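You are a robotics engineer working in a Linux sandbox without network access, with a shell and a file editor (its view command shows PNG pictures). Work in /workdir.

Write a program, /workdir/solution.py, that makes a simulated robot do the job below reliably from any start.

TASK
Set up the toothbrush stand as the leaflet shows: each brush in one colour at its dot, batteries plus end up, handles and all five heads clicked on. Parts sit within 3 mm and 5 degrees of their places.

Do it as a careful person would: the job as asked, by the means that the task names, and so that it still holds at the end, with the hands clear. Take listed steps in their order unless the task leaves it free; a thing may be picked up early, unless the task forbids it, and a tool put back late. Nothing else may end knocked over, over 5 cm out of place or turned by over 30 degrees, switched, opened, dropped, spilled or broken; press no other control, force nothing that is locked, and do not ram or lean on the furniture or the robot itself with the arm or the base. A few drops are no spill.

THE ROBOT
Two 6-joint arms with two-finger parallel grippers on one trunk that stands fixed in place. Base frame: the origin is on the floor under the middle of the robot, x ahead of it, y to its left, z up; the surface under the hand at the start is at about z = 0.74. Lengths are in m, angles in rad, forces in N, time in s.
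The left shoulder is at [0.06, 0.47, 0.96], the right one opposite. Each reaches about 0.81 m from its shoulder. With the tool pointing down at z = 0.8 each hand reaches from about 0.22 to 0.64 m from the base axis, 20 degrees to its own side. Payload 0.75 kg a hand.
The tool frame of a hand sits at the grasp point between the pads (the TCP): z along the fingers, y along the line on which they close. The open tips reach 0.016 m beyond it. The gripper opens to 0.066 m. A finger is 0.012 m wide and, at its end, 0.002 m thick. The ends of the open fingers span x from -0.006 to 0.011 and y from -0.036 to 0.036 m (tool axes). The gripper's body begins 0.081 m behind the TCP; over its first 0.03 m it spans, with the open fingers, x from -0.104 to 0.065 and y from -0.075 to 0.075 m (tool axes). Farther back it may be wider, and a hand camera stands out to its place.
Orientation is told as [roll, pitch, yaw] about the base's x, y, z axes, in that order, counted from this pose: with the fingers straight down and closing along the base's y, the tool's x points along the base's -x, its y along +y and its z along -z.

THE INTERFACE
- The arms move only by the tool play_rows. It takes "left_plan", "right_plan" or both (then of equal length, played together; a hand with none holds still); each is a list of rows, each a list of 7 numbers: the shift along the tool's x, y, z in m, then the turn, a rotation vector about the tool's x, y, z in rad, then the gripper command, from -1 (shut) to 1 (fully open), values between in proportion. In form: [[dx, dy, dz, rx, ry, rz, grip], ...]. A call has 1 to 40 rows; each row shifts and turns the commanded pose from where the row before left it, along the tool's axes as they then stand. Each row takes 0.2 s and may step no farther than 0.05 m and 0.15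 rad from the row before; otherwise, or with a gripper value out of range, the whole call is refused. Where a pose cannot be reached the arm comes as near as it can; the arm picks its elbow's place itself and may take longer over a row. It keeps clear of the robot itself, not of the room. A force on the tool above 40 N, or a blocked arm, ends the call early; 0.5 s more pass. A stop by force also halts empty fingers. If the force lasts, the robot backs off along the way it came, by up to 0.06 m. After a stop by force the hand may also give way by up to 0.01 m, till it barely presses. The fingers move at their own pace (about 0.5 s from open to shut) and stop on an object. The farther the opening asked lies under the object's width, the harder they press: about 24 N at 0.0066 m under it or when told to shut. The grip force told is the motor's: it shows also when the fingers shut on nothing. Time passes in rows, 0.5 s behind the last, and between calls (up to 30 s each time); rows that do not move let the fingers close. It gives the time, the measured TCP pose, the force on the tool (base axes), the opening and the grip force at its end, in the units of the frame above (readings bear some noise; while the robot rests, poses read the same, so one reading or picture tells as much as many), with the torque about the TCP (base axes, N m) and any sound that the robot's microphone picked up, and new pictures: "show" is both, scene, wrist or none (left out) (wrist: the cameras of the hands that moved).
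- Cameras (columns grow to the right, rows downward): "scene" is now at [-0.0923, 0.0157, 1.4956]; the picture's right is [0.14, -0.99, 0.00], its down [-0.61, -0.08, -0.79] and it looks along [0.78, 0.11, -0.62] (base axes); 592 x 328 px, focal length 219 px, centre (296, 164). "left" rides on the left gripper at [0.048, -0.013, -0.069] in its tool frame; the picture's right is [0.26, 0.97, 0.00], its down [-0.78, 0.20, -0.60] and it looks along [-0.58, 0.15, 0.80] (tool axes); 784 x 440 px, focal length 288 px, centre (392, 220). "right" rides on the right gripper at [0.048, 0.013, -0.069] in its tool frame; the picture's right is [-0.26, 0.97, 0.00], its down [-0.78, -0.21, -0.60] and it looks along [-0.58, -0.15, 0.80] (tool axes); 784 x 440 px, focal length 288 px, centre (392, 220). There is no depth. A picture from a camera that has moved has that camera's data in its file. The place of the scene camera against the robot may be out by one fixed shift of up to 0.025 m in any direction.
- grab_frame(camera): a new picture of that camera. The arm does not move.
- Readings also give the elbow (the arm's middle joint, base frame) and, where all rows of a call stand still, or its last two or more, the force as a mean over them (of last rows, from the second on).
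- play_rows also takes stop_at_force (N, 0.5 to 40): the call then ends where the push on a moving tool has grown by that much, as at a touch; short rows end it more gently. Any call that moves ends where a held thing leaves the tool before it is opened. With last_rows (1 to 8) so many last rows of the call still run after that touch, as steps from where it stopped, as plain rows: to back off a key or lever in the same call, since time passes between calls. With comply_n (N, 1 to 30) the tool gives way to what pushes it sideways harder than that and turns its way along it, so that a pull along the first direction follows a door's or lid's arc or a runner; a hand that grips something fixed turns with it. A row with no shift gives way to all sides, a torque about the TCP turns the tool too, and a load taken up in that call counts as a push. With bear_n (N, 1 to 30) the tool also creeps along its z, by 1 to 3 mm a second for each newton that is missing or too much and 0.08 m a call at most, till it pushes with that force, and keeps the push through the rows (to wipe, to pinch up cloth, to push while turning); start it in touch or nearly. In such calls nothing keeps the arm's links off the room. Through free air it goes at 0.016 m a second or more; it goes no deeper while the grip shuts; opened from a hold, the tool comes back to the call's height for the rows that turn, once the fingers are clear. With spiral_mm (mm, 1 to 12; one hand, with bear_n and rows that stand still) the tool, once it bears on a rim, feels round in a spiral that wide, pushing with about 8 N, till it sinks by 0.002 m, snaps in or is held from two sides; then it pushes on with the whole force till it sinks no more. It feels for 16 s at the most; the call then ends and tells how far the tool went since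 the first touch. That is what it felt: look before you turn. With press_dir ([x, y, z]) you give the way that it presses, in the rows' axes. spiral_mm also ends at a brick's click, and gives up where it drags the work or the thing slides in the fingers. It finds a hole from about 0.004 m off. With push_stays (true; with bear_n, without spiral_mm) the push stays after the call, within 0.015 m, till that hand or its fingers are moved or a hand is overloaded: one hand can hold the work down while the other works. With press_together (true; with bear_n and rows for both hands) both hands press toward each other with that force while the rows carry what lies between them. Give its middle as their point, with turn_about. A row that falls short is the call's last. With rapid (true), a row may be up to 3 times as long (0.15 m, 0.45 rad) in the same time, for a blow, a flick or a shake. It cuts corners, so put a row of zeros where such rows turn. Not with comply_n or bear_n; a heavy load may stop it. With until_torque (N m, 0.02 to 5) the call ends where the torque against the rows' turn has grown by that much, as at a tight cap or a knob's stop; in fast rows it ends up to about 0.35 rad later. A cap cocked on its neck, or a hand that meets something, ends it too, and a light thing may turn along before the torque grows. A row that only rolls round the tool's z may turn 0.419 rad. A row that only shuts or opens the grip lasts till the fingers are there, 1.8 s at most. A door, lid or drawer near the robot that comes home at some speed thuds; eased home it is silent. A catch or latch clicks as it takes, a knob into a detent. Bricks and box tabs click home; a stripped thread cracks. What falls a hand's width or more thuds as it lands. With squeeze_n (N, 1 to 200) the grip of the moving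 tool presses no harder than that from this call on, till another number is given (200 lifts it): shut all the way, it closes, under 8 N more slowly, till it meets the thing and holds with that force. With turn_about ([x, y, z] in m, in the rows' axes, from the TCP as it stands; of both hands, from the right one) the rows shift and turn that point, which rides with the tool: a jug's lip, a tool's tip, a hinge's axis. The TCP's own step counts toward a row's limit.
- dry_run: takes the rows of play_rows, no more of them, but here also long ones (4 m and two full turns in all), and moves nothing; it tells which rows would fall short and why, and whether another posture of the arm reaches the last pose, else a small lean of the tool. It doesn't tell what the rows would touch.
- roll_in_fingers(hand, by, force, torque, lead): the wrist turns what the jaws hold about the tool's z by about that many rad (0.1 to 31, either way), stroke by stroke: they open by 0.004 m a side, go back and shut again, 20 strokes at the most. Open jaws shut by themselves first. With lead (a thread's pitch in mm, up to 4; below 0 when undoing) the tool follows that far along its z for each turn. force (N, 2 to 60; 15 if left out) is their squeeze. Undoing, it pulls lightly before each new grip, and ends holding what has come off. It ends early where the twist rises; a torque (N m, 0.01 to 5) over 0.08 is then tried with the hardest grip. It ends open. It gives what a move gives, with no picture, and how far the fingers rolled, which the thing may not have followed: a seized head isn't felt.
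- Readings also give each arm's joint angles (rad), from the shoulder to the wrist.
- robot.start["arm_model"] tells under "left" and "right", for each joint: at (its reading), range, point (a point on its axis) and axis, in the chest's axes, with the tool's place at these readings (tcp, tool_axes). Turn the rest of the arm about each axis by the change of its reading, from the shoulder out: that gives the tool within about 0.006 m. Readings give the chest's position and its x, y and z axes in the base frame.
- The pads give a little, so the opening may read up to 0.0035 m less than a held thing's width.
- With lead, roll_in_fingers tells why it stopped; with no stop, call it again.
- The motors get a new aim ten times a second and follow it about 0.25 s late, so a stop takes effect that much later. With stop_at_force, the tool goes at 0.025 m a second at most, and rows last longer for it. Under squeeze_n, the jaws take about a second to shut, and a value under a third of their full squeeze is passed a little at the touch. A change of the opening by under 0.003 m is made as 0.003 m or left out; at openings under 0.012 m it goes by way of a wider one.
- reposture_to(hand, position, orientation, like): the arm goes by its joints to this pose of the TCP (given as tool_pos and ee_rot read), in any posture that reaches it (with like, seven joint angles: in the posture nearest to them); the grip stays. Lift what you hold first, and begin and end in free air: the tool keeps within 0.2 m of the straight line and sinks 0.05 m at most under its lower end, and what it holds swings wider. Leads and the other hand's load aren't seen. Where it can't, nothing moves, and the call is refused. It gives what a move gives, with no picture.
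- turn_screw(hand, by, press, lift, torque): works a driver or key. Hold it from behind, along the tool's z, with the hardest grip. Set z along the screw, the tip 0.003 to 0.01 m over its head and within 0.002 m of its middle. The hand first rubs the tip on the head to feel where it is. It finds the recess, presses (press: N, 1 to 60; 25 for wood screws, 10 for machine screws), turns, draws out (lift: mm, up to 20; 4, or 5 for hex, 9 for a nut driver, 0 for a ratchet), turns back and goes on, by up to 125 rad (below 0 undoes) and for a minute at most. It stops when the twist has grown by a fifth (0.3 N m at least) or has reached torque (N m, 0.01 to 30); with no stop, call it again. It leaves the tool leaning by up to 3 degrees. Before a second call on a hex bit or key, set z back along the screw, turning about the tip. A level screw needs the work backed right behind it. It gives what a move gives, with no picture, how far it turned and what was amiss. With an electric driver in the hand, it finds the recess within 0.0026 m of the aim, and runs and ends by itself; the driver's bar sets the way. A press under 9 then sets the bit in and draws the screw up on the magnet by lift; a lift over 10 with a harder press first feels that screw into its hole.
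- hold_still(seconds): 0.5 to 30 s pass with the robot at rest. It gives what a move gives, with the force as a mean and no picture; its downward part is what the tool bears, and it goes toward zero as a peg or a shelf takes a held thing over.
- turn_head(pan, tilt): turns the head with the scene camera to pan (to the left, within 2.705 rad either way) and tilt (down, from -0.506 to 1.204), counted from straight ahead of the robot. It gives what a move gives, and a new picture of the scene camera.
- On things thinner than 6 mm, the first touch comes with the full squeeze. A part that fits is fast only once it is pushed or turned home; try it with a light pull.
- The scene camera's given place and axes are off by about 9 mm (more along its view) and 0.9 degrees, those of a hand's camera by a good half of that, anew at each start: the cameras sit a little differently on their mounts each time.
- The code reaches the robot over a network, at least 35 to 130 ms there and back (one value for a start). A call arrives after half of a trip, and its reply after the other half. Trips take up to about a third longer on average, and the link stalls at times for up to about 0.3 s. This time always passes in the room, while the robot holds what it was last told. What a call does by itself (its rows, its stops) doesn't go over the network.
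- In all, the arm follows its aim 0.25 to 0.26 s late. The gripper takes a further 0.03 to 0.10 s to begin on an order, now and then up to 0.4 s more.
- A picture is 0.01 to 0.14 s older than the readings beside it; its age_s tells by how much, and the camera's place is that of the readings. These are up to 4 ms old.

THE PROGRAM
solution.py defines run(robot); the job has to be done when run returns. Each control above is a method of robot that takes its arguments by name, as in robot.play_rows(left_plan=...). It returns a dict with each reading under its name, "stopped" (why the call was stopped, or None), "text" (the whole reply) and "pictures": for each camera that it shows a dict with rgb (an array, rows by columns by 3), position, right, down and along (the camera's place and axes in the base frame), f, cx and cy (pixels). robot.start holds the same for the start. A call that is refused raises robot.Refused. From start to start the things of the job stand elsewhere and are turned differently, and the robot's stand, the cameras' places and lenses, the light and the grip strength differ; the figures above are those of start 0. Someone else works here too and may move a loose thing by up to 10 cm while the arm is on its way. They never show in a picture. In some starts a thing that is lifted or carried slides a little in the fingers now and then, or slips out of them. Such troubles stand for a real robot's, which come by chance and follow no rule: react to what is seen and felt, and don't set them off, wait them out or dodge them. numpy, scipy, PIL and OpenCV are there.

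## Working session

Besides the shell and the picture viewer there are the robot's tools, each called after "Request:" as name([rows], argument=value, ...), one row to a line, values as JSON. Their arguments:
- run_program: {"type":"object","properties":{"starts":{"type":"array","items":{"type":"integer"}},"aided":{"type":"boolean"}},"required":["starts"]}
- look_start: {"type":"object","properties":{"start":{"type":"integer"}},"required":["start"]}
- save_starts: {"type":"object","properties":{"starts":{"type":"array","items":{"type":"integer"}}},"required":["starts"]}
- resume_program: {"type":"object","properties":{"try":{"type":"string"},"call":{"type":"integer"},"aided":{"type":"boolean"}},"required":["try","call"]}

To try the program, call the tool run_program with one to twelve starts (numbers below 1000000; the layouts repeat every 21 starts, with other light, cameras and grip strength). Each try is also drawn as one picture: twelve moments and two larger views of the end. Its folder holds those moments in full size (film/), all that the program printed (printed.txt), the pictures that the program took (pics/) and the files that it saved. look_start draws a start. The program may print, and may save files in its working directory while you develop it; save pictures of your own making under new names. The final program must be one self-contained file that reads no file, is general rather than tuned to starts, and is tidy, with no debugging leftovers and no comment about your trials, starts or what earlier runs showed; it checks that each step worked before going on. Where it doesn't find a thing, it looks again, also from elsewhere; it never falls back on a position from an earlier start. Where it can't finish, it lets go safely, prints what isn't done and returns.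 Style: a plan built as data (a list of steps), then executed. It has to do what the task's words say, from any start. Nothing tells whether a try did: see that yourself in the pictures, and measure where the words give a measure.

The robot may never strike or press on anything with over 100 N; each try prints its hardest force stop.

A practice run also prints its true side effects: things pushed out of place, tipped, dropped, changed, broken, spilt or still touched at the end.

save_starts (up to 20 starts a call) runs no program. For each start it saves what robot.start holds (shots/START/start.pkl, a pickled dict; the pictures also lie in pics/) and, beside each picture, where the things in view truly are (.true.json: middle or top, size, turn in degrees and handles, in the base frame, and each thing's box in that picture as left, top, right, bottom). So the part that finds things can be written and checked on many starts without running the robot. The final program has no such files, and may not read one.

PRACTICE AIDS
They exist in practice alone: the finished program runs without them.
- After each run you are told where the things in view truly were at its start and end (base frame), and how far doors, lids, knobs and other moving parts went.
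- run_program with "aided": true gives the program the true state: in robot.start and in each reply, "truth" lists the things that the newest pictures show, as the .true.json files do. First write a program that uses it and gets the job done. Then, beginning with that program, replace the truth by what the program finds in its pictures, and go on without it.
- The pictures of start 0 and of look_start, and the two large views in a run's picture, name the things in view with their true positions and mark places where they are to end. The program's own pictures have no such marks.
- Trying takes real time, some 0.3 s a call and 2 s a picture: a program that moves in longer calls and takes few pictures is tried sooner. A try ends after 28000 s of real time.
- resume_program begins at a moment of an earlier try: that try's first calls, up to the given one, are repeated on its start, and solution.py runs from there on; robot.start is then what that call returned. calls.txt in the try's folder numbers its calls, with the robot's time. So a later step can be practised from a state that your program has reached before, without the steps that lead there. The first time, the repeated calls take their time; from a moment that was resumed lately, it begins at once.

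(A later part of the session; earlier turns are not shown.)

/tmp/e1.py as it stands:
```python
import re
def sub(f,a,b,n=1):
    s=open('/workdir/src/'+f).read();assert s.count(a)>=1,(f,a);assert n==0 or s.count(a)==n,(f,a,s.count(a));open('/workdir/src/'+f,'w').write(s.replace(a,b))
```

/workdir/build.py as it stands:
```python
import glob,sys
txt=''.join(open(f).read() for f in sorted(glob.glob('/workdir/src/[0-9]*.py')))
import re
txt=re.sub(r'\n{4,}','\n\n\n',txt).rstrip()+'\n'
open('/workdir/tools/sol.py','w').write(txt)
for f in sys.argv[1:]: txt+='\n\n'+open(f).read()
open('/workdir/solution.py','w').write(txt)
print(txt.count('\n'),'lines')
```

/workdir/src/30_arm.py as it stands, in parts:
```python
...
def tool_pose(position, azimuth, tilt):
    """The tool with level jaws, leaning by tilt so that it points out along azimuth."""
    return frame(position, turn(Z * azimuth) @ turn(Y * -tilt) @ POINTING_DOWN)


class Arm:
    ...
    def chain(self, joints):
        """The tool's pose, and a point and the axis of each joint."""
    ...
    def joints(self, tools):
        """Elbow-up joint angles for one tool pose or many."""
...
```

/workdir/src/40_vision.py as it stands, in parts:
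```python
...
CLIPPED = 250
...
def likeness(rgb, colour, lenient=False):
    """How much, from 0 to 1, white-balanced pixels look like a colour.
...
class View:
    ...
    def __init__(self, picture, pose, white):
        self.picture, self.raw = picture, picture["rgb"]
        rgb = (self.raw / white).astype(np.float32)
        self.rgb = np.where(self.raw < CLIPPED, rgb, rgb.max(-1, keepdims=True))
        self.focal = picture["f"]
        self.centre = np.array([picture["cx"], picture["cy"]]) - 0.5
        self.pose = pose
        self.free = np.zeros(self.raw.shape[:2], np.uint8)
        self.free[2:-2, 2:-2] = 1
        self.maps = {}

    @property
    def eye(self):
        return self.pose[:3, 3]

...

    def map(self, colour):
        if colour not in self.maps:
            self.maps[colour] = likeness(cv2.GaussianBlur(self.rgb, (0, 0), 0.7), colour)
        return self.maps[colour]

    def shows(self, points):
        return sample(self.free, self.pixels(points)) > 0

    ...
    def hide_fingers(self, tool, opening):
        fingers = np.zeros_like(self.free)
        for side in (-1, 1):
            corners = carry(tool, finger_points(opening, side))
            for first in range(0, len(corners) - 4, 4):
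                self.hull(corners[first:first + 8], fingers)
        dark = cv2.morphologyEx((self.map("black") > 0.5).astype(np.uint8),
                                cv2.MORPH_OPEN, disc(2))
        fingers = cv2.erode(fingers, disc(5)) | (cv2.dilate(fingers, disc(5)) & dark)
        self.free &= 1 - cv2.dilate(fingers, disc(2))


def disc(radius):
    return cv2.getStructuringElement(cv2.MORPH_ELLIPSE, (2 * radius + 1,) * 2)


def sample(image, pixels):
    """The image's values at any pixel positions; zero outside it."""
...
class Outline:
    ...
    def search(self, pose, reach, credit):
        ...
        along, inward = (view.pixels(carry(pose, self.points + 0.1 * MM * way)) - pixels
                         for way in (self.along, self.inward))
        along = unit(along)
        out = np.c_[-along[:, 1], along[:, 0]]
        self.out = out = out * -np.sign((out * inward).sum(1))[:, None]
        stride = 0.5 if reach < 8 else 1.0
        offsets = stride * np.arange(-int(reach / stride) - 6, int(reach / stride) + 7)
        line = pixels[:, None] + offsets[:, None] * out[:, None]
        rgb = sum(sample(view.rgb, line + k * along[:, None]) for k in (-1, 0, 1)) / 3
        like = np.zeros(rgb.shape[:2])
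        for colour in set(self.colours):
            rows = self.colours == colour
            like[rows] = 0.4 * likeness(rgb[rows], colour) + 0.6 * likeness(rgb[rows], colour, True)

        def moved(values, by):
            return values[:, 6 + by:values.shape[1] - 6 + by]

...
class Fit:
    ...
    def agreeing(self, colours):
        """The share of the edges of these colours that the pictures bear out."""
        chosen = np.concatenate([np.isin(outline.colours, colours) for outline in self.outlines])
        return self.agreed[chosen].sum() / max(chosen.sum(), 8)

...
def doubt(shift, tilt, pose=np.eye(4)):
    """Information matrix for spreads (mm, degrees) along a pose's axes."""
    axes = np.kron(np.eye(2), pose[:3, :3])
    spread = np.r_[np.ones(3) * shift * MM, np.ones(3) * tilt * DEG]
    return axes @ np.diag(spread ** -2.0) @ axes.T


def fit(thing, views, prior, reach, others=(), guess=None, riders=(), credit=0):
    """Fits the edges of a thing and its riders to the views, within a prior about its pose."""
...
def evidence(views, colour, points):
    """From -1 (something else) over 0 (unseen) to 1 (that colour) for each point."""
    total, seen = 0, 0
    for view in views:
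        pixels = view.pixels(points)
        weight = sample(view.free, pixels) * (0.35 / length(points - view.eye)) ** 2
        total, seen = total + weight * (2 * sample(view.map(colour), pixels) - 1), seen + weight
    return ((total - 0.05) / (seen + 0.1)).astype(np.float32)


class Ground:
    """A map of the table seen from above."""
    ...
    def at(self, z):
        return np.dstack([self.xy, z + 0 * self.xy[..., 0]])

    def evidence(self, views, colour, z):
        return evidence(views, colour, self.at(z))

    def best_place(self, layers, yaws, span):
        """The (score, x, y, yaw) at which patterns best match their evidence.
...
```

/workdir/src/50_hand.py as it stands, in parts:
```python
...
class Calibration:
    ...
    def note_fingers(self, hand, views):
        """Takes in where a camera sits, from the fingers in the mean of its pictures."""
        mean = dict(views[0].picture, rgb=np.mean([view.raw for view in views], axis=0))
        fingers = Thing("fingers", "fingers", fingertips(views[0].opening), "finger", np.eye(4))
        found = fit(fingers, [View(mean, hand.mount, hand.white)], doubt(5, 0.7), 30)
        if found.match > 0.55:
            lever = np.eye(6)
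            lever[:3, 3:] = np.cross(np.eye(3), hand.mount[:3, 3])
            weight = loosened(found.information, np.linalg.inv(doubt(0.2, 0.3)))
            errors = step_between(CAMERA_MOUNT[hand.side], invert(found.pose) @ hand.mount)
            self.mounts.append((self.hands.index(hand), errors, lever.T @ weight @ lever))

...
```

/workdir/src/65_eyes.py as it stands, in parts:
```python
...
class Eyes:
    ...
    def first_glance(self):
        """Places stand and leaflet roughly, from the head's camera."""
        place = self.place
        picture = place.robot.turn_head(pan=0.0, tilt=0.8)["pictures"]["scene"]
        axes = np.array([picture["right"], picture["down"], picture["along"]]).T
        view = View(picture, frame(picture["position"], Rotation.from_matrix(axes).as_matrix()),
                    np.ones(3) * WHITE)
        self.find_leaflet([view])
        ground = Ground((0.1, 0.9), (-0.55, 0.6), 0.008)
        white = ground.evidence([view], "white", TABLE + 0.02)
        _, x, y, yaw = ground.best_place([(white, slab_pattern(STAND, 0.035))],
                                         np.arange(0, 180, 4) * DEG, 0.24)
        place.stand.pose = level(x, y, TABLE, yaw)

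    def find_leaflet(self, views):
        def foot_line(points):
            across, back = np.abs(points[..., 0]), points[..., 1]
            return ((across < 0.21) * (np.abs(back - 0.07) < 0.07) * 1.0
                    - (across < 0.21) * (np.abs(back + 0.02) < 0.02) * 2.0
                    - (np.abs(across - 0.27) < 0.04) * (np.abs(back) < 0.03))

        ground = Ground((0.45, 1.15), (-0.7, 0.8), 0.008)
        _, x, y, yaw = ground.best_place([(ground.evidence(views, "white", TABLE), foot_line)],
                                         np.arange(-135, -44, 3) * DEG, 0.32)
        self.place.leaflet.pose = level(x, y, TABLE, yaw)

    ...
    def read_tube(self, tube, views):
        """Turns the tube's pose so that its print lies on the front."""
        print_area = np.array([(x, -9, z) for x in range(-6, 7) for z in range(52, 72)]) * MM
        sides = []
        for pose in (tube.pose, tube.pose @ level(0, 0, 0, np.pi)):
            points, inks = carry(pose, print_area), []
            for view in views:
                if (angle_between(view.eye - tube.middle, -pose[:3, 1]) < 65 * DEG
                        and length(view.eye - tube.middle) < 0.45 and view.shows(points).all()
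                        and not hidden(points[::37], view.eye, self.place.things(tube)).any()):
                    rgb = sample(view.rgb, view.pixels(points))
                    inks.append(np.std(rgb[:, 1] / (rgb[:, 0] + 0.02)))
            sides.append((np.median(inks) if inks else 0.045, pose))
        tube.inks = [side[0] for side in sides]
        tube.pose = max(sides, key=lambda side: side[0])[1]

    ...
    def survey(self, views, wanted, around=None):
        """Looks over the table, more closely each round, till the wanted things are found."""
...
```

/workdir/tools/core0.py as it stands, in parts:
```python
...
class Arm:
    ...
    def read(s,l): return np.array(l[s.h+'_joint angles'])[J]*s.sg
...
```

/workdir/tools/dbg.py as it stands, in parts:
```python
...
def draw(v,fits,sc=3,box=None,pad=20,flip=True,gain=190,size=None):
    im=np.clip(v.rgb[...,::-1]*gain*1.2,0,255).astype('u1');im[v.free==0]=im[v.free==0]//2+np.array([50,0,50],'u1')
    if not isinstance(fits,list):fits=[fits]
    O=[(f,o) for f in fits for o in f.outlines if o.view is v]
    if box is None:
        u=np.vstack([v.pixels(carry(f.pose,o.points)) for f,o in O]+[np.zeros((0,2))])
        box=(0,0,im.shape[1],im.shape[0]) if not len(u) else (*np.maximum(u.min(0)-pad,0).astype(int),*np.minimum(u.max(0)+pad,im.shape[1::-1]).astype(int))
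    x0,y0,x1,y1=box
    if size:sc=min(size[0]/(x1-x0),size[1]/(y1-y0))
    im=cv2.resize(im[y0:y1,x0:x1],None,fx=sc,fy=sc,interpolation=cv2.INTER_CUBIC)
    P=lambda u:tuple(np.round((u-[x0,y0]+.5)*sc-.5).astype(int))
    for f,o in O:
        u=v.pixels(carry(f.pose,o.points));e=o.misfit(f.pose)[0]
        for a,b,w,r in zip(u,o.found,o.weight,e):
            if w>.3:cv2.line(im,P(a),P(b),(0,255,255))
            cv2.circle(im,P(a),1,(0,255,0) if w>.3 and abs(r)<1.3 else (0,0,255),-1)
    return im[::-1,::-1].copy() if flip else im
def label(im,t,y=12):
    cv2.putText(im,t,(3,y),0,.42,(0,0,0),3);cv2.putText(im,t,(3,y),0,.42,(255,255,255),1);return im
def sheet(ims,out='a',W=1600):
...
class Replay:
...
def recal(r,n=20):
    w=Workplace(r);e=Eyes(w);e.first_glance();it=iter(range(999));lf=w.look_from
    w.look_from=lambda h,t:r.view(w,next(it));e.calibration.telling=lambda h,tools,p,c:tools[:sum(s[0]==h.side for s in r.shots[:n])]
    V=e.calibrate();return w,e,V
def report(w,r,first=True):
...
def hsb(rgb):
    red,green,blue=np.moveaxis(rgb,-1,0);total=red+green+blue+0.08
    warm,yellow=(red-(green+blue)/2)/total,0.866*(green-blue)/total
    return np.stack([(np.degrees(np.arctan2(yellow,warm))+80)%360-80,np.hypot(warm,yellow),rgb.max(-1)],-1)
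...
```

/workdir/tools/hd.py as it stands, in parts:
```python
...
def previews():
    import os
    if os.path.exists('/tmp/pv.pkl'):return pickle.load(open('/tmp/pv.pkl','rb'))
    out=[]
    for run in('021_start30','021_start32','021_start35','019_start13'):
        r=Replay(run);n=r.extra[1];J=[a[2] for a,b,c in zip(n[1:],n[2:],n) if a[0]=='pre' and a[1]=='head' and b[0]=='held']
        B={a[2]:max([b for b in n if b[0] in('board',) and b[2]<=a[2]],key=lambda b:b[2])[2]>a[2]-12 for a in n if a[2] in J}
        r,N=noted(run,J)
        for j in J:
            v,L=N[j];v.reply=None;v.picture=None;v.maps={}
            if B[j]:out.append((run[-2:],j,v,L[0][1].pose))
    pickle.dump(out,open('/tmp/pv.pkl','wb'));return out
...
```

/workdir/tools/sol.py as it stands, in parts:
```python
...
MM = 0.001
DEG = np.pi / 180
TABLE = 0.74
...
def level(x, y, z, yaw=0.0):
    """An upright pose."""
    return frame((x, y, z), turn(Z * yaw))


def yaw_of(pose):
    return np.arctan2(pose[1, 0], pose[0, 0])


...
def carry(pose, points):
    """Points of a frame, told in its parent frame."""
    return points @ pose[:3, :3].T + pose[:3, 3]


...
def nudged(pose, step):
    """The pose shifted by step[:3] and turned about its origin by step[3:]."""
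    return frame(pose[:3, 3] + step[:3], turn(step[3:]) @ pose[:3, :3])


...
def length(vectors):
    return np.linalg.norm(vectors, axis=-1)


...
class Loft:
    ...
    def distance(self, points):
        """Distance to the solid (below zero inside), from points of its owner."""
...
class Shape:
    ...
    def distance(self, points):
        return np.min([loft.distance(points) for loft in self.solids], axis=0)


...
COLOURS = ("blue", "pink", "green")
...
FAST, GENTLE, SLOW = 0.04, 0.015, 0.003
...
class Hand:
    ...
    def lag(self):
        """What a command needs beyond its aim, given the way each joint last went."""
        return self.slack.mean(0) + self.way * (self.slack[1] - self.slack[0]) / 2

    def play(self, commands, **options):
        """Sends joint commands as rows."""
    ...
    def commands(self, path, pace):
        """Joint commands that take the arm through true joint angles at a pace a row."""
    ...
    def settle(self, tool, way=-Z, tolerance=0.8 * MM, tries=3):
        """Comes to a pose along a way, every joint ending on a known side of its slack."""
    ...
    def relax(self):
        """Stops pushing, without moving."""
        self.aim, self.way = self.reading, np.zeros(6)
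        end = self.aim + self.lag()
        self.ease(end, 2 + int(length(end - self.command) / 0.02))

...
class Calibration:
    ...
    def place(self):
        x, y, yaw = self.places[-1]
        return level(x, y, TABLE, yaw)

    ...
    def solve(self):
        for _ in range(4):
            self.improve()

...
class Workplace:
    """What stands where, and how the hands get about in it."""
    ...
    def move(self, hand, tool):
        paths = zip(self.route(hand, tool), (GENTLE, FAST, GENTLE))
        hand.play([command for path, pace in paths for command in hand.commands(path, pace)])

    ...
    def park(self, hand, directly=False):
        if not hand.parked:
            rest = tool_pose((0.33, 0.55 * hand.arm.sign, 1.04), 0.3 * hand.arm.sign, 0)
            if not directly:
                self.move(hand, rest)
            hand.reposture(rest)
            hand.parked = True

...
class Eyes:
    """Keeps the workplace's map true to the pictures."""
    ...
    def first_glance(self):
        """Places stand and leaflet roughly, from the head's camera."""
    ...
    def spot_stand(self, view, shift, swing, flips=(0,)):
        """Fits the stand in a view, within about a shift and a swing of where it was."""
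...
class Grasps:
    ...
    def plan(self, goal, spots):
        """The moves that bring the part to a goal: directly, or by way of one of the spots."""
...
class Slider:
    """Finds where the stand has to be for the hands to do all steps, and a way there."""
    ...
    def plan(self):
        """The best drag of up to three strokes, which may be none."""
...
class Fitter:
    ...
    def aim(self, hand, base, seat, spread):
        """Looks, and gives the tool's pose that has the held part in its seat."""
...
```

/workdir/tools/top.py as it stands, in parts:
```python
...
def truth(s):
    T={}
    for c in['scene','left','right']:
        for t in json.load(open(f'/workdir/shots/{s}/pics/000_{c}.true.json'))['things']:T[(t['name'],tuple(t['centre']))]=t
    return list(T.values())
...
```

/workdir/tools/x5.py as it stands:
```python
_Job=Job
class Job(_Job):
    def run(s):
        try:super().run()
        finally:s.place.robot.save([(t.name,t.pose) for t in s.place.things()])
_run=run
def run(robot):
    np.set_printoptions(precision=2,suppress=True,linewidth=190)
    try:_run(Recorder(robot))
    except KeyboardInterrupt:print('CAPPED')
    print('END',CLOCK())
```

```bash
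cd /workdir; cp -r src /tmp/src_before_mem; cp /tmp/e1.py tools/e1.py; cat > /tmp/p.py <<'E'
exec(open('/tmp/e1.py').read())
f='40_vision.py'
sub(f,'''        self.picture, self.raw = picture, picture["rgb"]
        rgb = (self.raw / white).astype(np.float32)
        self.rgb = np.where(self.raw < CLIPPED, rgb, rgb.max(-1, keepdims=True))
''','''        self.picture, self.raw, self.white = picture, picture["rgb"], white.astype(np.float32)
''')
sub(f,'''        self.maps = {}
''','')
sub(f,'''    def map(self, colour):
        if colour not in self.maps:
            self.maps[colour] = likeness(cv2.GaussianBlur(self.rgb, (0, 0), 0.7), colour)
        return self.maps[colour]
''','''    def colours(self, pixels, blur=0):
        """The white-balanced colours at some pixels."""
        raw = sample(cv2.GaussianBlur(self.raw, (0, 0), blur) if blur else self.raw, pixels)
        rgb = raw / self.white
        return np.where(raw < CLIPPED, rgb, rgb.max(-1, keepdims=True))

    def looks(self, colour, pixels):
        """How much some pixels look like a colour."""
        return likeness(self.colours(pixels, 0.7), colour)
''')
sub(f,'''        dark = cv2.morphologyEx((self.map("black") > 0.5).astype(np.uint8),
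                                cv2.MORPH_OPEN, disc(2))
        fingers = cv2.erode(fingers, disc(5)) | (cv2.dilate(fingers, disc(5)) & dark)
''','''        dark = cv2.dilate(fingers, disc(7))
        dark[dark > 0] = self.looks("black", np.argwhere(dark)[:, ::-1]) > 0.5
        dark = cv2.morphologyEx(dark, cv2.MORPH_OPEN, disc(2))
        fingers = cv2.erode(fingers, disc(5)) | (cv2.dilate(fingers, disc(5)) & dark)
''')
sub(f,'sum(sample(view.rgb, line + k * along[:, None]) for k in (-1, 0, 1)) / 3','sum(view.colours(line + k * along[:, None]) for k in (-1, 0, 1)) / 3')
sub(f,'''    total, seen = 0, 0
    for view in views:
        pixels = view.pixels(points)
        weight = sample(view.free, pixels) * (0.35 / length(points - view.eye)) ** 2
        total, seen = total + weight * (2 * sample(view.map(colour), pixels) - 1), seen + weight
''','''    total, seen = np.zeros((2, *points.shape[:-1]))
    for view in views:
        shown = view.shows(points)
        weight = (0.35 / length(points[shown] - view.eye)) ** 2
        total[shown] += weight * (2 * view.looks(colour, view.pixels(points[shown])) - 1)
        seen[shown] += weight
''')
sub('65_eyes.py','rgb = sample(view.rgb, view.pixels(points))','rgb = view.colours(view.pixels(points))')
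sub('50_hand.py','rgb=np.mean([view.raw for view in views], axis=0))','rgb=sum(view.raw / len(views) for view in views))')
E
python /tmp/p.py; sed -i 's|v.rgb\[...,::-1\]\*gain|(v.raw/v.white)[...,::-1]*gain|' tools/dbg.py; python build.py tools/x_log.py tools/x5.py; cat runs/021_start21/printed.txt | head -30; ls runs/021_start21/pics | wc -l
cat > tools/a_.py <<'E'
from dbg import *
import resource
def rss(t):print(t,resource.getrusage(0).ru_maxrss//1024,'MB',round(time.process_time()))
rss('start')
r=Replay('021_start35');rss('replay')
w,e,V=recal(r,20);rss('cal')
n=[i for i,s in enumerate(r.shots)][:60]
it=iter(range(20,999));w.look_from=lambda h,t:r.view(w,next(it))
print(e.survey(V,w.fixtures+w.parts),next(it));rss('survey');print(report(w,r))
d=Slider(w).plan();rss('slider')
E
cd tools; python a_.py
```

```text
2488 lines
Not done: the rest of the job: the stand was not found
END call 65 t78 cpu12
48
start 79 MB 1
replay 115 MB 1
cal 185 MB 14
True 33
survey 189 MB 28
['head [  8. -36.  -1.] yaw-1 upTrue', 'head [ 18. -74.  -1.] yaw-1 upTrue']
slider 189 MB 38
```

```bash
cd /workdir/tools; cat t20.py; cat > a2.py <<'E'
from dbg import *
F=sorted(glob.glob('/workdir/runs/021_start21/pics/*.png'))
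sheet([label(cv2.resize(cv2.imread(f),(392,220)),f.split('/')[-1]) for f in F[:24]])
E
python a2.py
```

```text
from dbg import *
import sys
r=Replay(sys.argv[1]);lo,hi=map(int,sys.argv[2:4]);step=int(sys.argv[4]) if len(sys.argv)>4 else 1
I=[(i,x) for c,l,x,i in r.shots if lo<=i<=hi][::step][:8]
sheet([label(cv2.resize(list(x['pictures'].values())[0]['rgb'][0:400,152:632,::-1][::-1,::-1].copy(),None,fx=.83,fy=.83),str(i)) for i,x in I])
```

View /workdir/view/a.png

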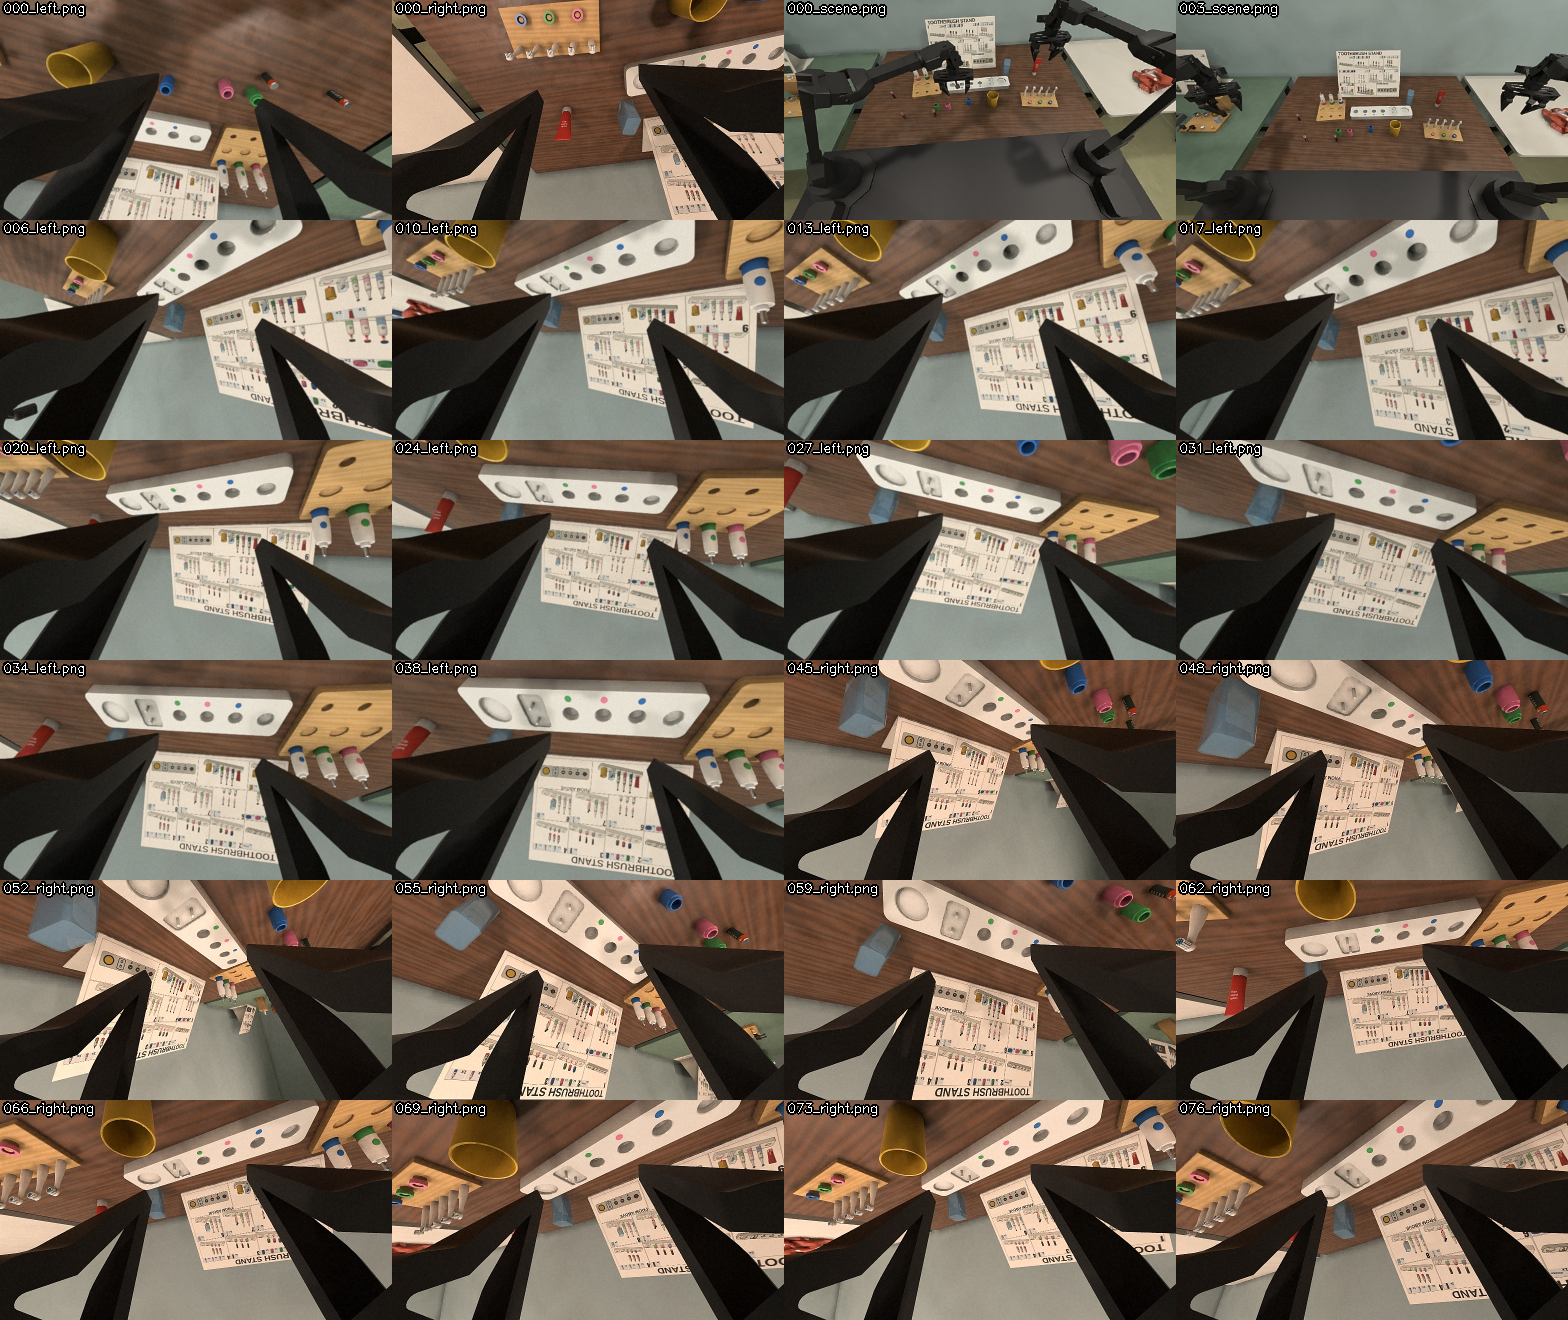

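```bash
cd /workdir/tools; cat > a2.py <<'E'
from dbg import *
r=Replay('021_start21');w=Workplace(r);e=Eyes(w);e.first_glance()
print(w.stand.pose[:2,3],yaw_of(w.stand.pose)/DEG,w.leaflet.pose[:2,3],yaw_of(w.leaflet.pose)/DEG,[ (t['centre'],t['yaw']) for t in r.truth.values() if 'stand' in t['name']])
st=[t for t in r.truth.values() if 'stand' in t['name']][0]
for pose in (w.stand.pose,level(*st['centre'][:2],TABLE,st['yaw']*DEG)):
  w.stand.pose=pose
  for i in (0,5,12,15):
    v=r.view(w,i);f=e.spot_stand(v,.05,12*DEG,(0,np.pi));print(i,f and (f.match,f.agreeing(COLOURS),f.pose[:3,3]))
E
python a2.py
```

```text
[ 0.58 -0.05] 88.0 [ 0.54 -0.07] -87.0 [([0.578, -0.061, 0.759], -89.0)]
0 None
5 None
12 None
15 None
0 None
5 (np.float64(0.8366836670753224), np.float64(1.0), array([ 0.57, -0.05,  0.74]))
12 None
15 None
```

```bash
cd /workdir/tools; cat > a2.py <<'E'
from dbg import *
r=Replay('021_start21');w=Workplace(r);e=Eyes(w);e.first_glance()
st=[t for t in r.truth.values() if 'stand' in t['name']][0]
print(w.stand.pose[:2,3],yaw_of(w.stand.pose)/DEG,w.leaflet.pose[:2,3])
ims=[]
for i in (0,5,12,15):
    v=r.view(w,i);t=w.stand.at(level(*st['centre'][:2],TABLE,st['yaw']*DEG));f=fit(t,[v],doubt(20,4),24)
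    print(f.match,f.agreeing(COLOURS),f.count,f.pose[:3,3],hsb(v.colours(v.pixels(carry(f.pose,np.array([[0,.035,.027],[-.1,.035,.027]]))))))
    ims.append(draw(v,f,sc=1,box=(0,0,784,440)))
sheet(ims)
E
python a2.py
```

```text
[ 0.58 -0.05] 88.0 [ 0.54 -0.07]
0.884949795566911 1.0 240 [ 0.58 -0.05  0.74] [[39.83  0.03  1.21]
 [37.83  0.03  1.21]]
0.9099362230365993 1.0 314 [ 0.57 -0.05  0.74] [[40.89  0.03  1.21]
 [38.95  0.03  1.17]]
0.6372703487187252 0.0 244 [ 0.58 -0.03  0.72] [[32.11  0.06  1.3 ]
 [31.38  0.06  1.31]]
0.9039378769554981 1.0 311 [ 0.58 -0.08  0.74] [[26.63  0.07  1.21]
 [26.63  0.07  1.2 ]]
```

View /workdir/view/a.png

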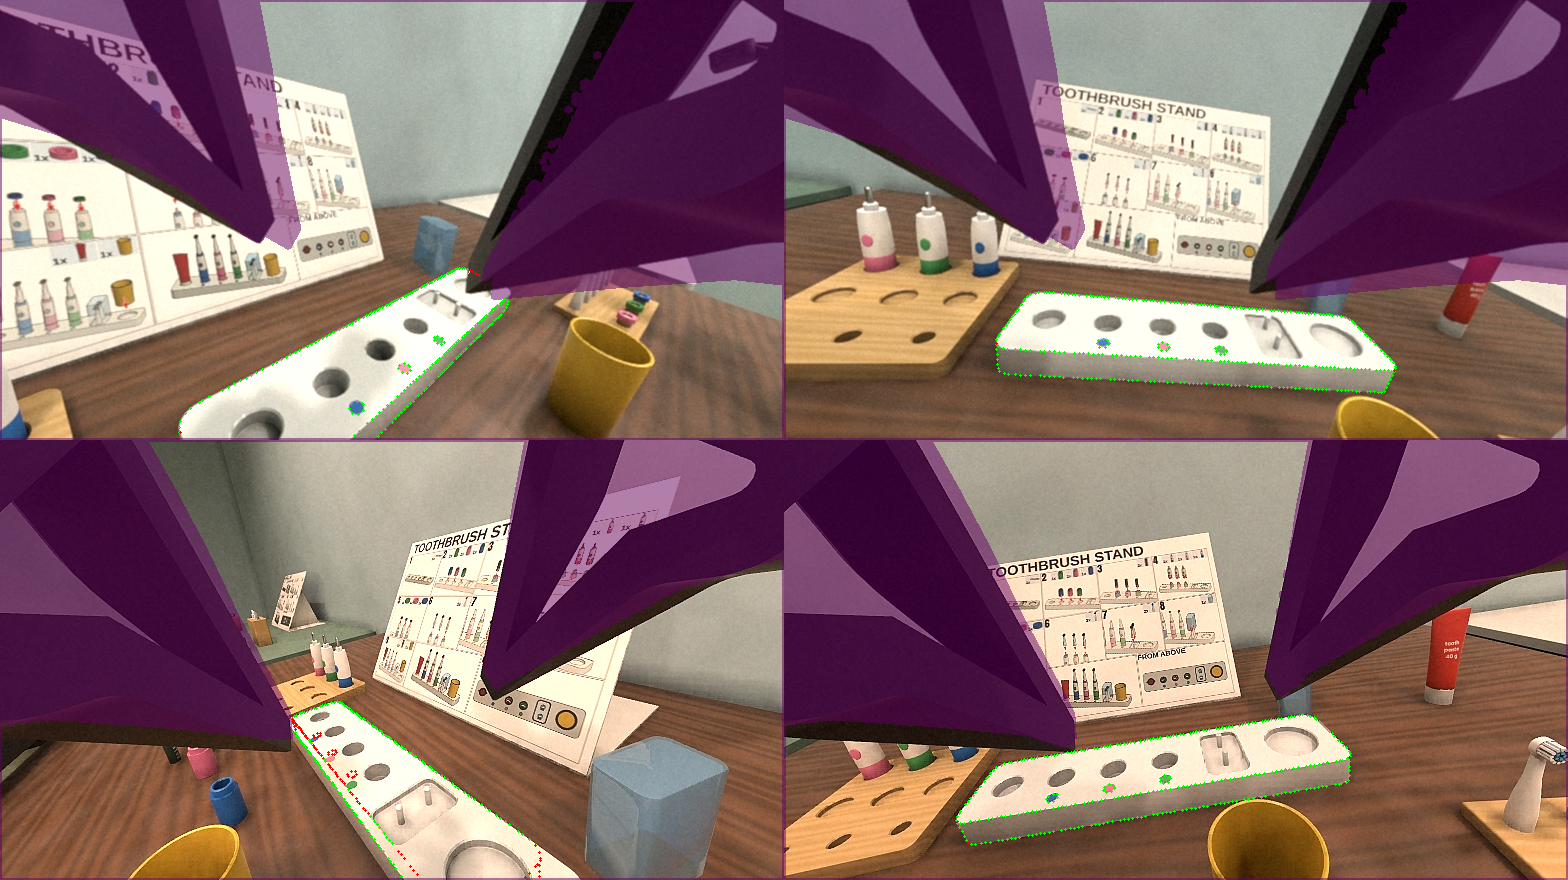

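```bash
cd /workdir; cat > /tmp/p.py <<'E'
exec(open('/tmp/e1.py').read())
f='65_eyes.py'
sub(f,'''        self.find_leaflet([view])
        ground = Ground((0.1, 0.9)''','''        ground = Ground((0.1, 0.9)''')
sub(f,'''        place.stand.pose = level(x, y, TABLE, yaw)

    def find_leaflet''','''        place.stand.pose = level(x, y, TABLE, yaw)
        self.find_leaflet([view])

    def find_leaflet''')
sub(f,'''        _, x, y, yaw = ground.best_place([(ground.evidence(views, "white", TABLE), foot_line)],
                                         np.arange(-135, -44, 3) * DEG, 0.32)
''','''        white = ground.evidence(views, "white", TABLE)
        white[self.place.stand.distance(ground.at(TABLE)) < 0.035] = -1
        _, x, y, yaw = ground.best_place([(white, foot_line)], np.arange(-135, -44, 3) * DEG, 0.32)
''')
E
python /tmp/p.py; cat > tools/x6.py <<'E'
def run(robot):
    np.set_printoptions(precision=2,suppress=True,linewidth=190)
    rng=np.random.default_rng(1);w=Workplace(robot)
    for h in w.hands:w.park(h,True)
    P=np.array([11,0,33])*MM
    for h in w.hands:
      for pos,az,tl in (((.35,0,.95),-58,16),((.42,.15,.93),-10,24)):
        s=h.arm.sign;T=tool_pose((pos[0],pos[1]*s,pos[2]),az*s*DEG,tl*DEG);w.move(h,T)
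        for rep in range(3):
            T=nudged(T,np.r_[rng.normal(size=3)*1.5*MM,rng.normal(size=3)*1*DEG]);G=carry(T,P)
            out=[]
            for k in range(3):
                h.settle(T,tolerance=0,tries=1);out.append((carry(h.tool,P)-G)/MM)
            print(h.side,'all',np.array(out).ravel(),(h.reading-h.aim)*1e3)
            for k in range(4):
                q=h.joints.copy()
                for _ in range(3):
                    t,pts,ax=h.arm.chain(q);q[:3]+=np.linalg.solve(np.cross(ax[:3],carry(t,P)-pts[:3]).T,G-carry(t,P))
                goal=np.r_[q[:3],h.aim[3:]];back=goal-np.r_[.008,.015,.008,0,0,0];b=h.reading
                c=h.commands([back],GENTLE);c+=c[-1:]+h.commands([goal],SLOW);h.play(c+c[-1:])
                e=h.aim-h.reading;h.slack[:,:3]+=.7*e[:3]
                print('   3j',(carry(h.tool,P)-G)/MM,'err',-e[:3]*1e3,'wrist',(h.reading-b)[3:]*1e3)
            b=h.reading;p0=carry(h.tool,P)
            for k in range(3):
                c=h.commands([h.aim+np.r_[0,.004,0,0,0,0]],SLOW);h.play(c+c[-1:]);print('   dip',(h.reading-b)*1e3,(carry(h.tool,P)-p0)/MM)
        for j in (0,2,4):
            out=[]
            for k in range(6):
                b=h.reading;h.aim=h.aim+np.eye(6)[j]*.0007*(h.way[j] or 1);h.play([h.aim+h.lag()]*2);out.append((h.reading-b)[j]*1e3)
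            print('   creep',j,np.array(out))
      w.park(h)
E
python build.py tools/x6.py; cd tools; cat > a2.py <<'E'
from dbg import *
for run in sorted(glob.glob('/workdir/runs/*/log.pkl')):
    n=run.split('/')[-2]
    try:r=Replay(n);w=Workplace(r);e=Eyes(w);e.first_glance()
    except Exception as x:continue
    st=[t for t in r.truth.values() if 'stand' in t['name']]
    print(n,w.stand.pose[:2,3],round(yaw_of(w.stand.pose)/DEG),w.leaflet.pose[:2,3],round(yaw_of(w.leaflet.pose)/DEG),st and (st[0]['centre'][:2],st[0]['yaw']))
E
python a2.py
```

```text
2475 lines
013_start14 [0.55 0.06] 88 [ 0.71 -0.  ] -78 ([0.534, 0.036], -93.0)
013_start19 [0.49 0.11] 92 [0.75 0.16] -87 ([0.483, 0.11], -89.0)
013_start3 [ 0.48 -0.13] 32 [ 0.75 -0.12] -84 ([0.466, -0.113], -147.0)
013_start8 [0.48 0.07] 176 [0.74 0.15] -90 ([0.491, 0.064], -3.0)
014_start0 [ 0.6  -0.06] 88 [0.76 0.04] -90 ([0.578, -0.061], -89.0)
014_start10 [0.56 0.01] 132 [ 0.75 -0.03] -87 ([0.574, 0.013], 132.0)
014_start2 [0.53 0.24] 88 [0.75 0.16] -99 ([0.533, 0.236], -91.0)
014_start5 [0.56 0.  ] 4 [0.79 0.1 ] -99 ([0.561, -0.01], -176.0)
015_start2 [0.53 0.24] 88 [0.75 0.16] -99 ([0.533, 0.236], -91.0)
018_start11 [ 0.41 -0.01] 52 [ 0.71 -0.07] -87 ([0.408, -0.005], -128.0)
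018_start13 [0.53 0.1 ] 176 [0.77 0.2 ] -96 ([0.522, 0.109], -4.0)
019_start11 [ 0.41 -0.01] 52 [ 0.71 -0.07] -87 ([0.408, -0.005], -128.0)
019_start13 [0.53 0.1 ] 176 [0.77 0.2 ] -96 ([0.522, 0.109], -4.0)
019_start2 [0.53 0.24] 88 [0.75 0.16] -99 ([0.533, 0.236], -91.0)
021_start21 [ 0.58 -0.05] 88 [0.75 0.01] -90 ([0.578, -0.061], -89.0)
021_start30 [0.48 0.2 ] 32 [0.81 0.28] -96 ([0.449, 0.206], -146.0)
021_start32 [0.39 0.  ] 52 [ 0.69 -0.04] -87 ([0.408, -0.005], -128.0)
021_start35 [0.56 0.04] 88 [ 0.75 -0.03] -78 ([0.534, 0.036], -93.0)
```

Request:
run_program(starts=[35], aided=true)

```text
start 35: the program ran to its end; ended at 322 s after 202 calls; force stops 0; side effects: none; picture: runs/022_start35/film.png
truly, at the start (base frame, m): toothbrush stand middle [0.534, 0.036, 0.759], turned -93.0 degrees; blue battery case middle [0.443, 0.222, 0.762], turned -152.0 degrees; battery middle [0.624, 0.221, 0.765], turned -109.0 degrees; blue marker ring middle [0.419, -0.42, 0.764], turned 106.0 degrees; pink battery case middle [0.458, 0.463, 0.762], turned -56.0 degrees; battery middle [0.439, 0.125, 0.765], turned 97.0 degrees; pink marker ring middle [0.388, -0.312, 0.764], turned 106.0 degrees; green battery case middle [0.423, 0.313, 0.762], turned -27.0 degrees; battery middle [0.642, 0.179, 0.765], turned -94.0 degrees; green marker ring middle [0.404, -0.366, 0.764], turned 106.0 degrees; dust hood middle [0.497, -0.202, 0.782], turned 100.0 degrees; rinsing cup middle [0.724, -0.466, 0.781], turned 79.0 degrees; toothpaste tube middle [0.344, 0.027, 0.801], turned -8.0 degrees; blue brush handle middle [0.599, 0.288, 0.8], turned -88.0 degrees; pink brush handle middle [0.595, 0.399, 0.8], turned -88.0 degrees; green brush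 handle middle [0.597, 0.343, 0.8], turned -88.0 degrees
truly, at the end (base frame, m): toothbrush stand middle [0.534, 0.036, 0.759], turned -93.0 degrees; blue battery case middle [0.443, 0.222, 0.762], turned -152.0 degrees; battery middle [0.624, 0.221, 0.765], turned -109.0 degrees; blue marker ring middle [0.419, -0.42, 0.764], turned 106.0 degrees; pink battery case middle [0.458, 0.463, 0.762], turned -56.0 degrees; battery middle [0.439, 0.125, 0.765], turned 97.0 degrees; pink marker ring middle [0.388, -0.312, 0.764], turned 106.0 degrees; green battery case middle [0.423, 0.313, 0.762], turned -27.0 degrees; battery middle [0.642, 0.179, 0.765], turned -94.0 degrees; green marker ring middle [0.404, -0.366, 0.764], turned 106.0 degrees; dust hood middle [0.497, -0.202, 0.782], turned 100.0 degrees; rinsing cup middle [0.724, -0.466, 0.781], turned 79.0 degrees; toothpaste tube middle [0.344, 0.027, 0.801], turned -8.0 degrees; blue brush handle middle [0.599, 0.288, 0.8], turned -88.0 degrees; pink brush handle middle [0.595, 0.399, 0.8], turned -88.0 degrees; green brush handle middle [0.597, 0.343, 0.8], turned -88.0 degrees
0.26 -0.39] err [-0.11  0.96 -0.7 ] wrist [0.37 2.06 0.  ]
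   3j [-1.58 -0.19 -1.18] err [3.15 0.66 2.12] wrist [-2.29  1.7   2.  ]
   3j [1.38 0.97 2.99] err [-1.31 -5.69  1.55] wrist [ 0.12 -7.65  0.  ]
   dip [ 2.79  6.69  0.97 -0.39 -4.08  0.  ] [-1.05  1.09 -3.8 ]
   dip [ 2.9  18.15 -0.94 -0.36  6.22  0.  ] [-2.31 -0.9  -9.96]
   dip [ 3.09 18.34 -0.93 -0.29  4.15  0.  ] [-2.18 -0.45 -9.97]
   creep 0 [0.84 0.14 0.6  0.65 1.24 2.17]
   creep 2 [ 0.14  0.24  0.03  0.03  0.19 -0.04]
   creep 4 [-0.05 -0.1  -0.05 -0.62 -0.13 -0.1 ]
right all [ 3.21  1.91  4.36 -0.74  1.49 -0.17 -1.53  0.22 -0.97] [ 3.07 -1.16  5.21 -2.33 -2.48  7.22]
   3j [ 1.35 -0.71  1.35] err [-3.57 -2.9   0.5 ] wrist [  1.15  -3.16 -14.  ]
   3j [ 0.27 -1.58 -0.25] err [-2.35 -4.05  7.98] wrist [-3.34 -6.62  8.  ]
   3j [-0.43  0.82 -0.95] err [ 2.83  3.91 -2.89] wrist [-1.96  2.75 -1.  ]
   3j [ 0.91 -1.13 -1.36] err [-3.56  3.2  -0.85] wrist [ 1.94  0.12 -4.  ]
   dip [ 2.89  0.05  2.5  -0.09 -1.32  2.  ] [-1.34  0.7  -0.8 ]
   dip [  3.14   4.97   3.13   5.05   4.08 -10.  ] [-3.06 -0.32 -3.95]
   dip [ 3.25  5.29  3.    5.08  3.88 -9.  ] [-3.06 -0.21 -4.05]
right all [-0.01  1.45  3.52  0.17  0.2   0.92 -0.02  1.04 -2.71] [ 1.15  7.91 -3.26  0.6  -0.52  3.09]
   3j [ 1.02 -0.27  0.42] err [-1.36 -0.8   0.85] wrist [-2.45 -3.55 -7.  ]
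   3j [0.03 0.1  0.32] err [-0.32 -1.84  2.16] wrist [ 0.02 -3.23  2.  ]
   3j [ 1.   -1.74 -0.19] err [-4.21 -0.81  1.74] wrist [ 0.51 -0.82 -2.  ]
   3j [0.28 0.77 0.41] err [ 0.6   2.52 -5.7 ] wrist [ 1.57  4.5  -1.  ]
   dip [ 0.43  5.4   1.3   2.04 -0.63 -4.  ] [-0.88 -0.16 -3.12]
   dip [-0.06 11.11  4.54  1.94  1.33 -4.  ] [-1.92 -1.85 -7.04]
   dip [ 0.49 12.87  4.4   2.08  1.27 -4.  ] [-2.16 -1.68 -7.85]
right all [ 0.6   0.19 -1.13 -0.82  1.39  0.67  0.68 -0.01  0.27] [-1.7   1.76 -4.16  2.59  3.1   1.04]
   3j [ 1.16  0.02 -1.2 ] err [ 0.07 -0.37  7.63] wrist [ -9.21 -14.11   2.  ]
   3j [-0.66 -0.17  1.69] err [ 0.69 -2.9  -2.27] wrist [ 2.34  6.8  -2.  ]
   3j [-0.81  0.56 -1.42] err [1.61 2.62 0.4 ] wrist [ 0.85 -0.36  4.  ]
   3j [-0.57 -1.44  0.49] err [-0.27 -5.24  6.73] wrist [-2.86 -1.97 -2.  ]
   dip [ 2.19 13.11  0.68 -2.14  0.13  5.  ] [-1.18 -0.24 -6.42]
   dip [ 3.18 13.96 -0.11  2.07 -0.77  0.  ] [-1.86  0.82 -6.73]
   dip [ 3.64 16.18 -0.38  2.15 -0.37 -2.  ] [-2.11  0.84 -7.74]
   creep 0 [ 0.   -0.04  0.11  0.15  0.04  0.84]
   creep 2 [ 0.18 -0.32  0.47 -0.16  0.01  0.64]
   creep 4 [ 0.27 -0.21  1.54 -0.29 -1.44  0.31]
```

```bash
cd /workdir; head -62 runs/022_start35/printed.txt
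```

```text
left all [ 0.12 -0.56 -2.1  -0.89  0.13 -0.49  0.49  1.41  0.51] [ 2.73 -1.9   1.02 -1.52  3.29  0.25]
   3j [ 0.56 -1.71 -0.41] err [-3.57  0.23  2.43] wrist [  7.09 -10.86   0.  ]
   3j [-0.45 -0.6   0.49] err [-1.21 -0.39 -0.76] wrist [-0.14 -0.19  0.  ]
   3j [-1.48  0.63 -3.19] err [-1.58  5.51 -0.35] wrist [-0.1   5.13 -2.  ]
   3j [ 2.64 -0.9   1.89] err [ 3.66 -1.56 -1.74] wrist [-1.57 -7.1   5.  ]
   dip [-0.19  8.02 -0.51 -0.71  6.    0.  ] [-1.07  1.18 -4.59]
   dip [-0.15  8.47  0.18 -0.69  4.37  0.  ] [-0.96  1.07 -4.99]
   dip [-0.25 17.02  2.22 -0.73 11.18  0.  ] [ -2.39   3.18 -10.76]
left all [ 1.11 -2.01  1.25 -1.45  0.07 -4.34  0.66  0.83  2.96] [ 0.42 -3.33 -4.44  3.9   7.59 -5.  ]
   3j [ 0.73 -2.15  1.74] err [-1.14 -5.58  6.39] wrist [  0.01 -16.52   7.  ]
   3j [-0.85 -0.19  0.65] err [-0.44 -1.   -0.62] wrist [-2.83  2.25  3.  ]
   3j [ 0.97 -0.53  0.45] err [ 1.04  1.59 -3.77] wrist [-0.15  0.04  0.  ]
   3j [-1.5   0.02 -3.14] err [-2.84  4.43  1.98] wrist [ 1.74  0.22 -7.  ]
   dip [ 0.73  0.5  -0.22  0.24  0.03  0.  ] [ 0.4   0.21 -0.2 ]
   dip [ 2.34  2.04 -0.5   0.44 -0.84  0.  ] [ 1.3   0.53 -0.9 ]
   dip [ 2.16  1.83  2.58  0.37 -5.66  0.  ] [ 1.33  0.27 -1.6 ]
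left all [ 1.56 -1.53  2.27  0.56  0.38 -0.41  0.6   0.29  0.58] [ 1.5  -1.2   0.29 -0.81 -0.41  1.4 ]
   3j [ 0.36  0.65 -0.72] err [-1.44 -0.71  3.53] wrist [ 6.79 -2.62 -2.  ]
   3j [-0.29 -0.42 -0.03] err [-0.56  0.18 -0.06] wrist [-0.92 -0.88  3.  ]
   3j [-0.77 -0.17 -0.23] err [-1.79 -2.28  4.9 ] wrist [ 1.35 -4.43 -5.  ]
   3j [-0.89 -0.5   0.77] err [-1.45 -0.28 -2.21] wrist [-1.03  2.92  0.  ]
   dip [ 3.78  6.26  3.47 -0.07  2.69  4.  ] [ 0.8   2.68 -4.78]
   dip [ 3.87  6.26  4.46 -0.04  1.87  4.  ] [ 0.8   2.79 -5.08]
   dip [ 3.94  6.37 10.94 -0.02 -5.98  4.  ] [ 0.82  2.85 -6.98]
   creep 0 [ 0.09 -0.05  0.09  0.27  1.14  0.14]
   creep 2 [-0.16 -0.71  0.95  0.26 -0.26  4.12]
   creep 4 [ 0.06  0.16 -0.05  1.33  0.05  0.54]
left all [ 0.34 -1.05  0.9  -0.25 -1.02  0.79 -0.17  0.21  0.19] [ 2.54 -3.22  4.12 -5.79 -5.3   5.46]
   3j [ 1.6  3.1 -0.2] err [ 1.96 -0.04  1.73] wrist [ 12.91   3.79 -12.  ]
   3j [-0.75 -0.68 -0.51] err [1.27 0.09 0.53] wrist [-9.12 -2.15  9.  ]
   3j [ 0.59  0.77 -0.91] err [0.96 2.03 0.2 ] wrist [ 3.01  0.03 -4.  ]
   3j [-1.66 -0.54  0.9 ] err [-3.23 -4.37  3.55] wrist [-0.03 -0.07 -3.  ]
   dip [5.19 8.57 0.03 0.05 3.83 0.  ] [ 0.83  3.04 -4.33]
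   dip [ 6.74 11.38  0.01  0.51  1.67  0.  ] [ 1.52  3.36 -5.53]
   dip [ 6.69 18.4   0.12 -1.13  8.57  3.  ] [ 0.08  4.94 -9.35]
left all [ 0.92 -0.11  1.25 -1.26  2.25 -2.65  0.65 -1.66  1.75] [ -2.15   3.27 -11.21   0.18   9.03  -2.83]
   3j [ 1.88 -1.04  0.78] err [ 2.56 -4.44  7.42] wrist [  1.75 -19.58   2.  ]
   3j [-2.18 -0.66 -0.65] err [-3.12 -0.17  1.12] wrist [-3.86  3.18 -3.  ]
   3j [ 0.38 -0.47 -0.13] err [-1.44  1.28 -0.65] wrist [ 4.2 -1.4 -2. ]
   3j [-0.35 -0.01  1.57] err [ 1.29 -4.64  1.37] wrist [-5.15 -0.57  5.  ]
   dip [ 0.42  9.19  0.84 -0.26  0.43  2.  ] [-0.54  0.89 -4.73]
   dip [ 0.66 11.37  0.62 -0.17 -0.76  2.  ] [-0.37  0.81 -5.63]
   dip [ 0.46 17.17  1.05  4.84 -0.73  0.  ] [-0.1   1.65 -8.34]
left all [ 0.58 -2.43  0.02  0.91  0.09  0.21 -0.99  0.08  0.82] [-2.44 -3.32  2.51  2.64  1.46 -7.02]
   3j [ 1.74 -0.27 -1.78] err [ 3.19  6.89 -4.58] wrist [-2.03 -2.44  7.  ]
   3j [ 0.53 -0.08  1.63] err [ 0.01 -3.23  0.24] wrist [ 2.07 -1.09  0.  ]
   3j [-0.38  0.03 -0.98] err [-0.23  0.55  2.48] wrist [-0.31 -2.66  2.  ]
   3j [-0.31 -0.67  0.82] err [-1.69 -0.59 -1.86] wrist [ 0.44  2.19 -4.  ]
   dip [ 2.84  3.26  3.69 -0.15 -0.01  4.  ] [-0.06  2.13 -2.81]
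   dip [ 3.   10.52  3.5  -2.08 -0.22  9.  ] [-0.56  2.32 -6.32]
   dip [ 2.86 14.28  3.8  -2.17 -0.31  9.  ] [-0.85  2.52 -8.22]
   creep 0 [ 0.19  0.01 -0.02  0.9   0.14  1.13]
   creep 2 [0.5  0.86 0.14 0.16 0.34 0.31]
   creep 4 [ 0.18  0.08  0.08 -0.21  0.   -0.07]
right all [-0.62  1.03 -0.55  1.26  0.02 -0.45  0.24 -1.56 -4.04] [ 0.58  1.98  9.64 -6.6  -6.97  3.96]
   3j [-3.91 -1.53 -0.55] err [ 0.06 -8.56 15.09] wrist [11.97 -2.34 -2.  ]
   3j [1.14 1.09 4.04] err [ -2.52   0.78 -14.46] wrist [ 4.95 10.81 -5.  ]
   3j [ 0.01  0.2  -0.16] err [ 0.54 -1.27  3.14] wrist [-1.24 -4.37  5.  ]
   3j [-1.06 -0.45 -2.95] err [1.14 2.4  5.08] wrist [ 0.32 -2.6  -2.  ]
   dip [-0.12  4.09  0.65 -0.03  0.48 -1.  ] [-0.18 -0.46 -2.49]
   dip [-0.17  4.51 -0.02 -0.06  0.59 -1.  ] [-0.08 -0.36 -2.49]
   dip [-0.39 11.88 -1.52 -0.13  2.05 -1.  ] [-0.11 -0.68 -6.08]
```

```bash
cd /workdir; cat > tools/x6.py <<'E'
def run(robot):
    import pickle
    w=Workplace(robot)
    for h in w.hands:w.park(h,True)
    h=w.hands[0];out={}
    T=tool_pose((.35,0,.95),-58*DEG,16*DEG);w.move(h,T);h.settle(T,tries=3,tolerance=0)
    for j,st,n in ((0,.001,25),(1,.002,30),(2,.002,25),(4,.002,20),(3,.002,20)):
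        h.relax();L=[];c=h.command.copy()
        for s in [0]*4+[1]*n+[0]*3+[-1]*n+[0]*3:
            c=c+np.eye(6)[j]*st*s;h.play([c]);L.append(np.r_[c,h.reading,h.reply['t']])
        out[j]=np.array(L)
    pickle.dump(out,open('ramp.pkl','wb'));print(h.reply['text'])
E
python build.py tools/x6.py; python -c "import matplotlib" 
```

```text
2456 linesTraceback (most recent call last):
  File "<string>", line 1, in <module>
    import matplotlib
ModuleNotFoundError: No module named 'matplotlib'
```

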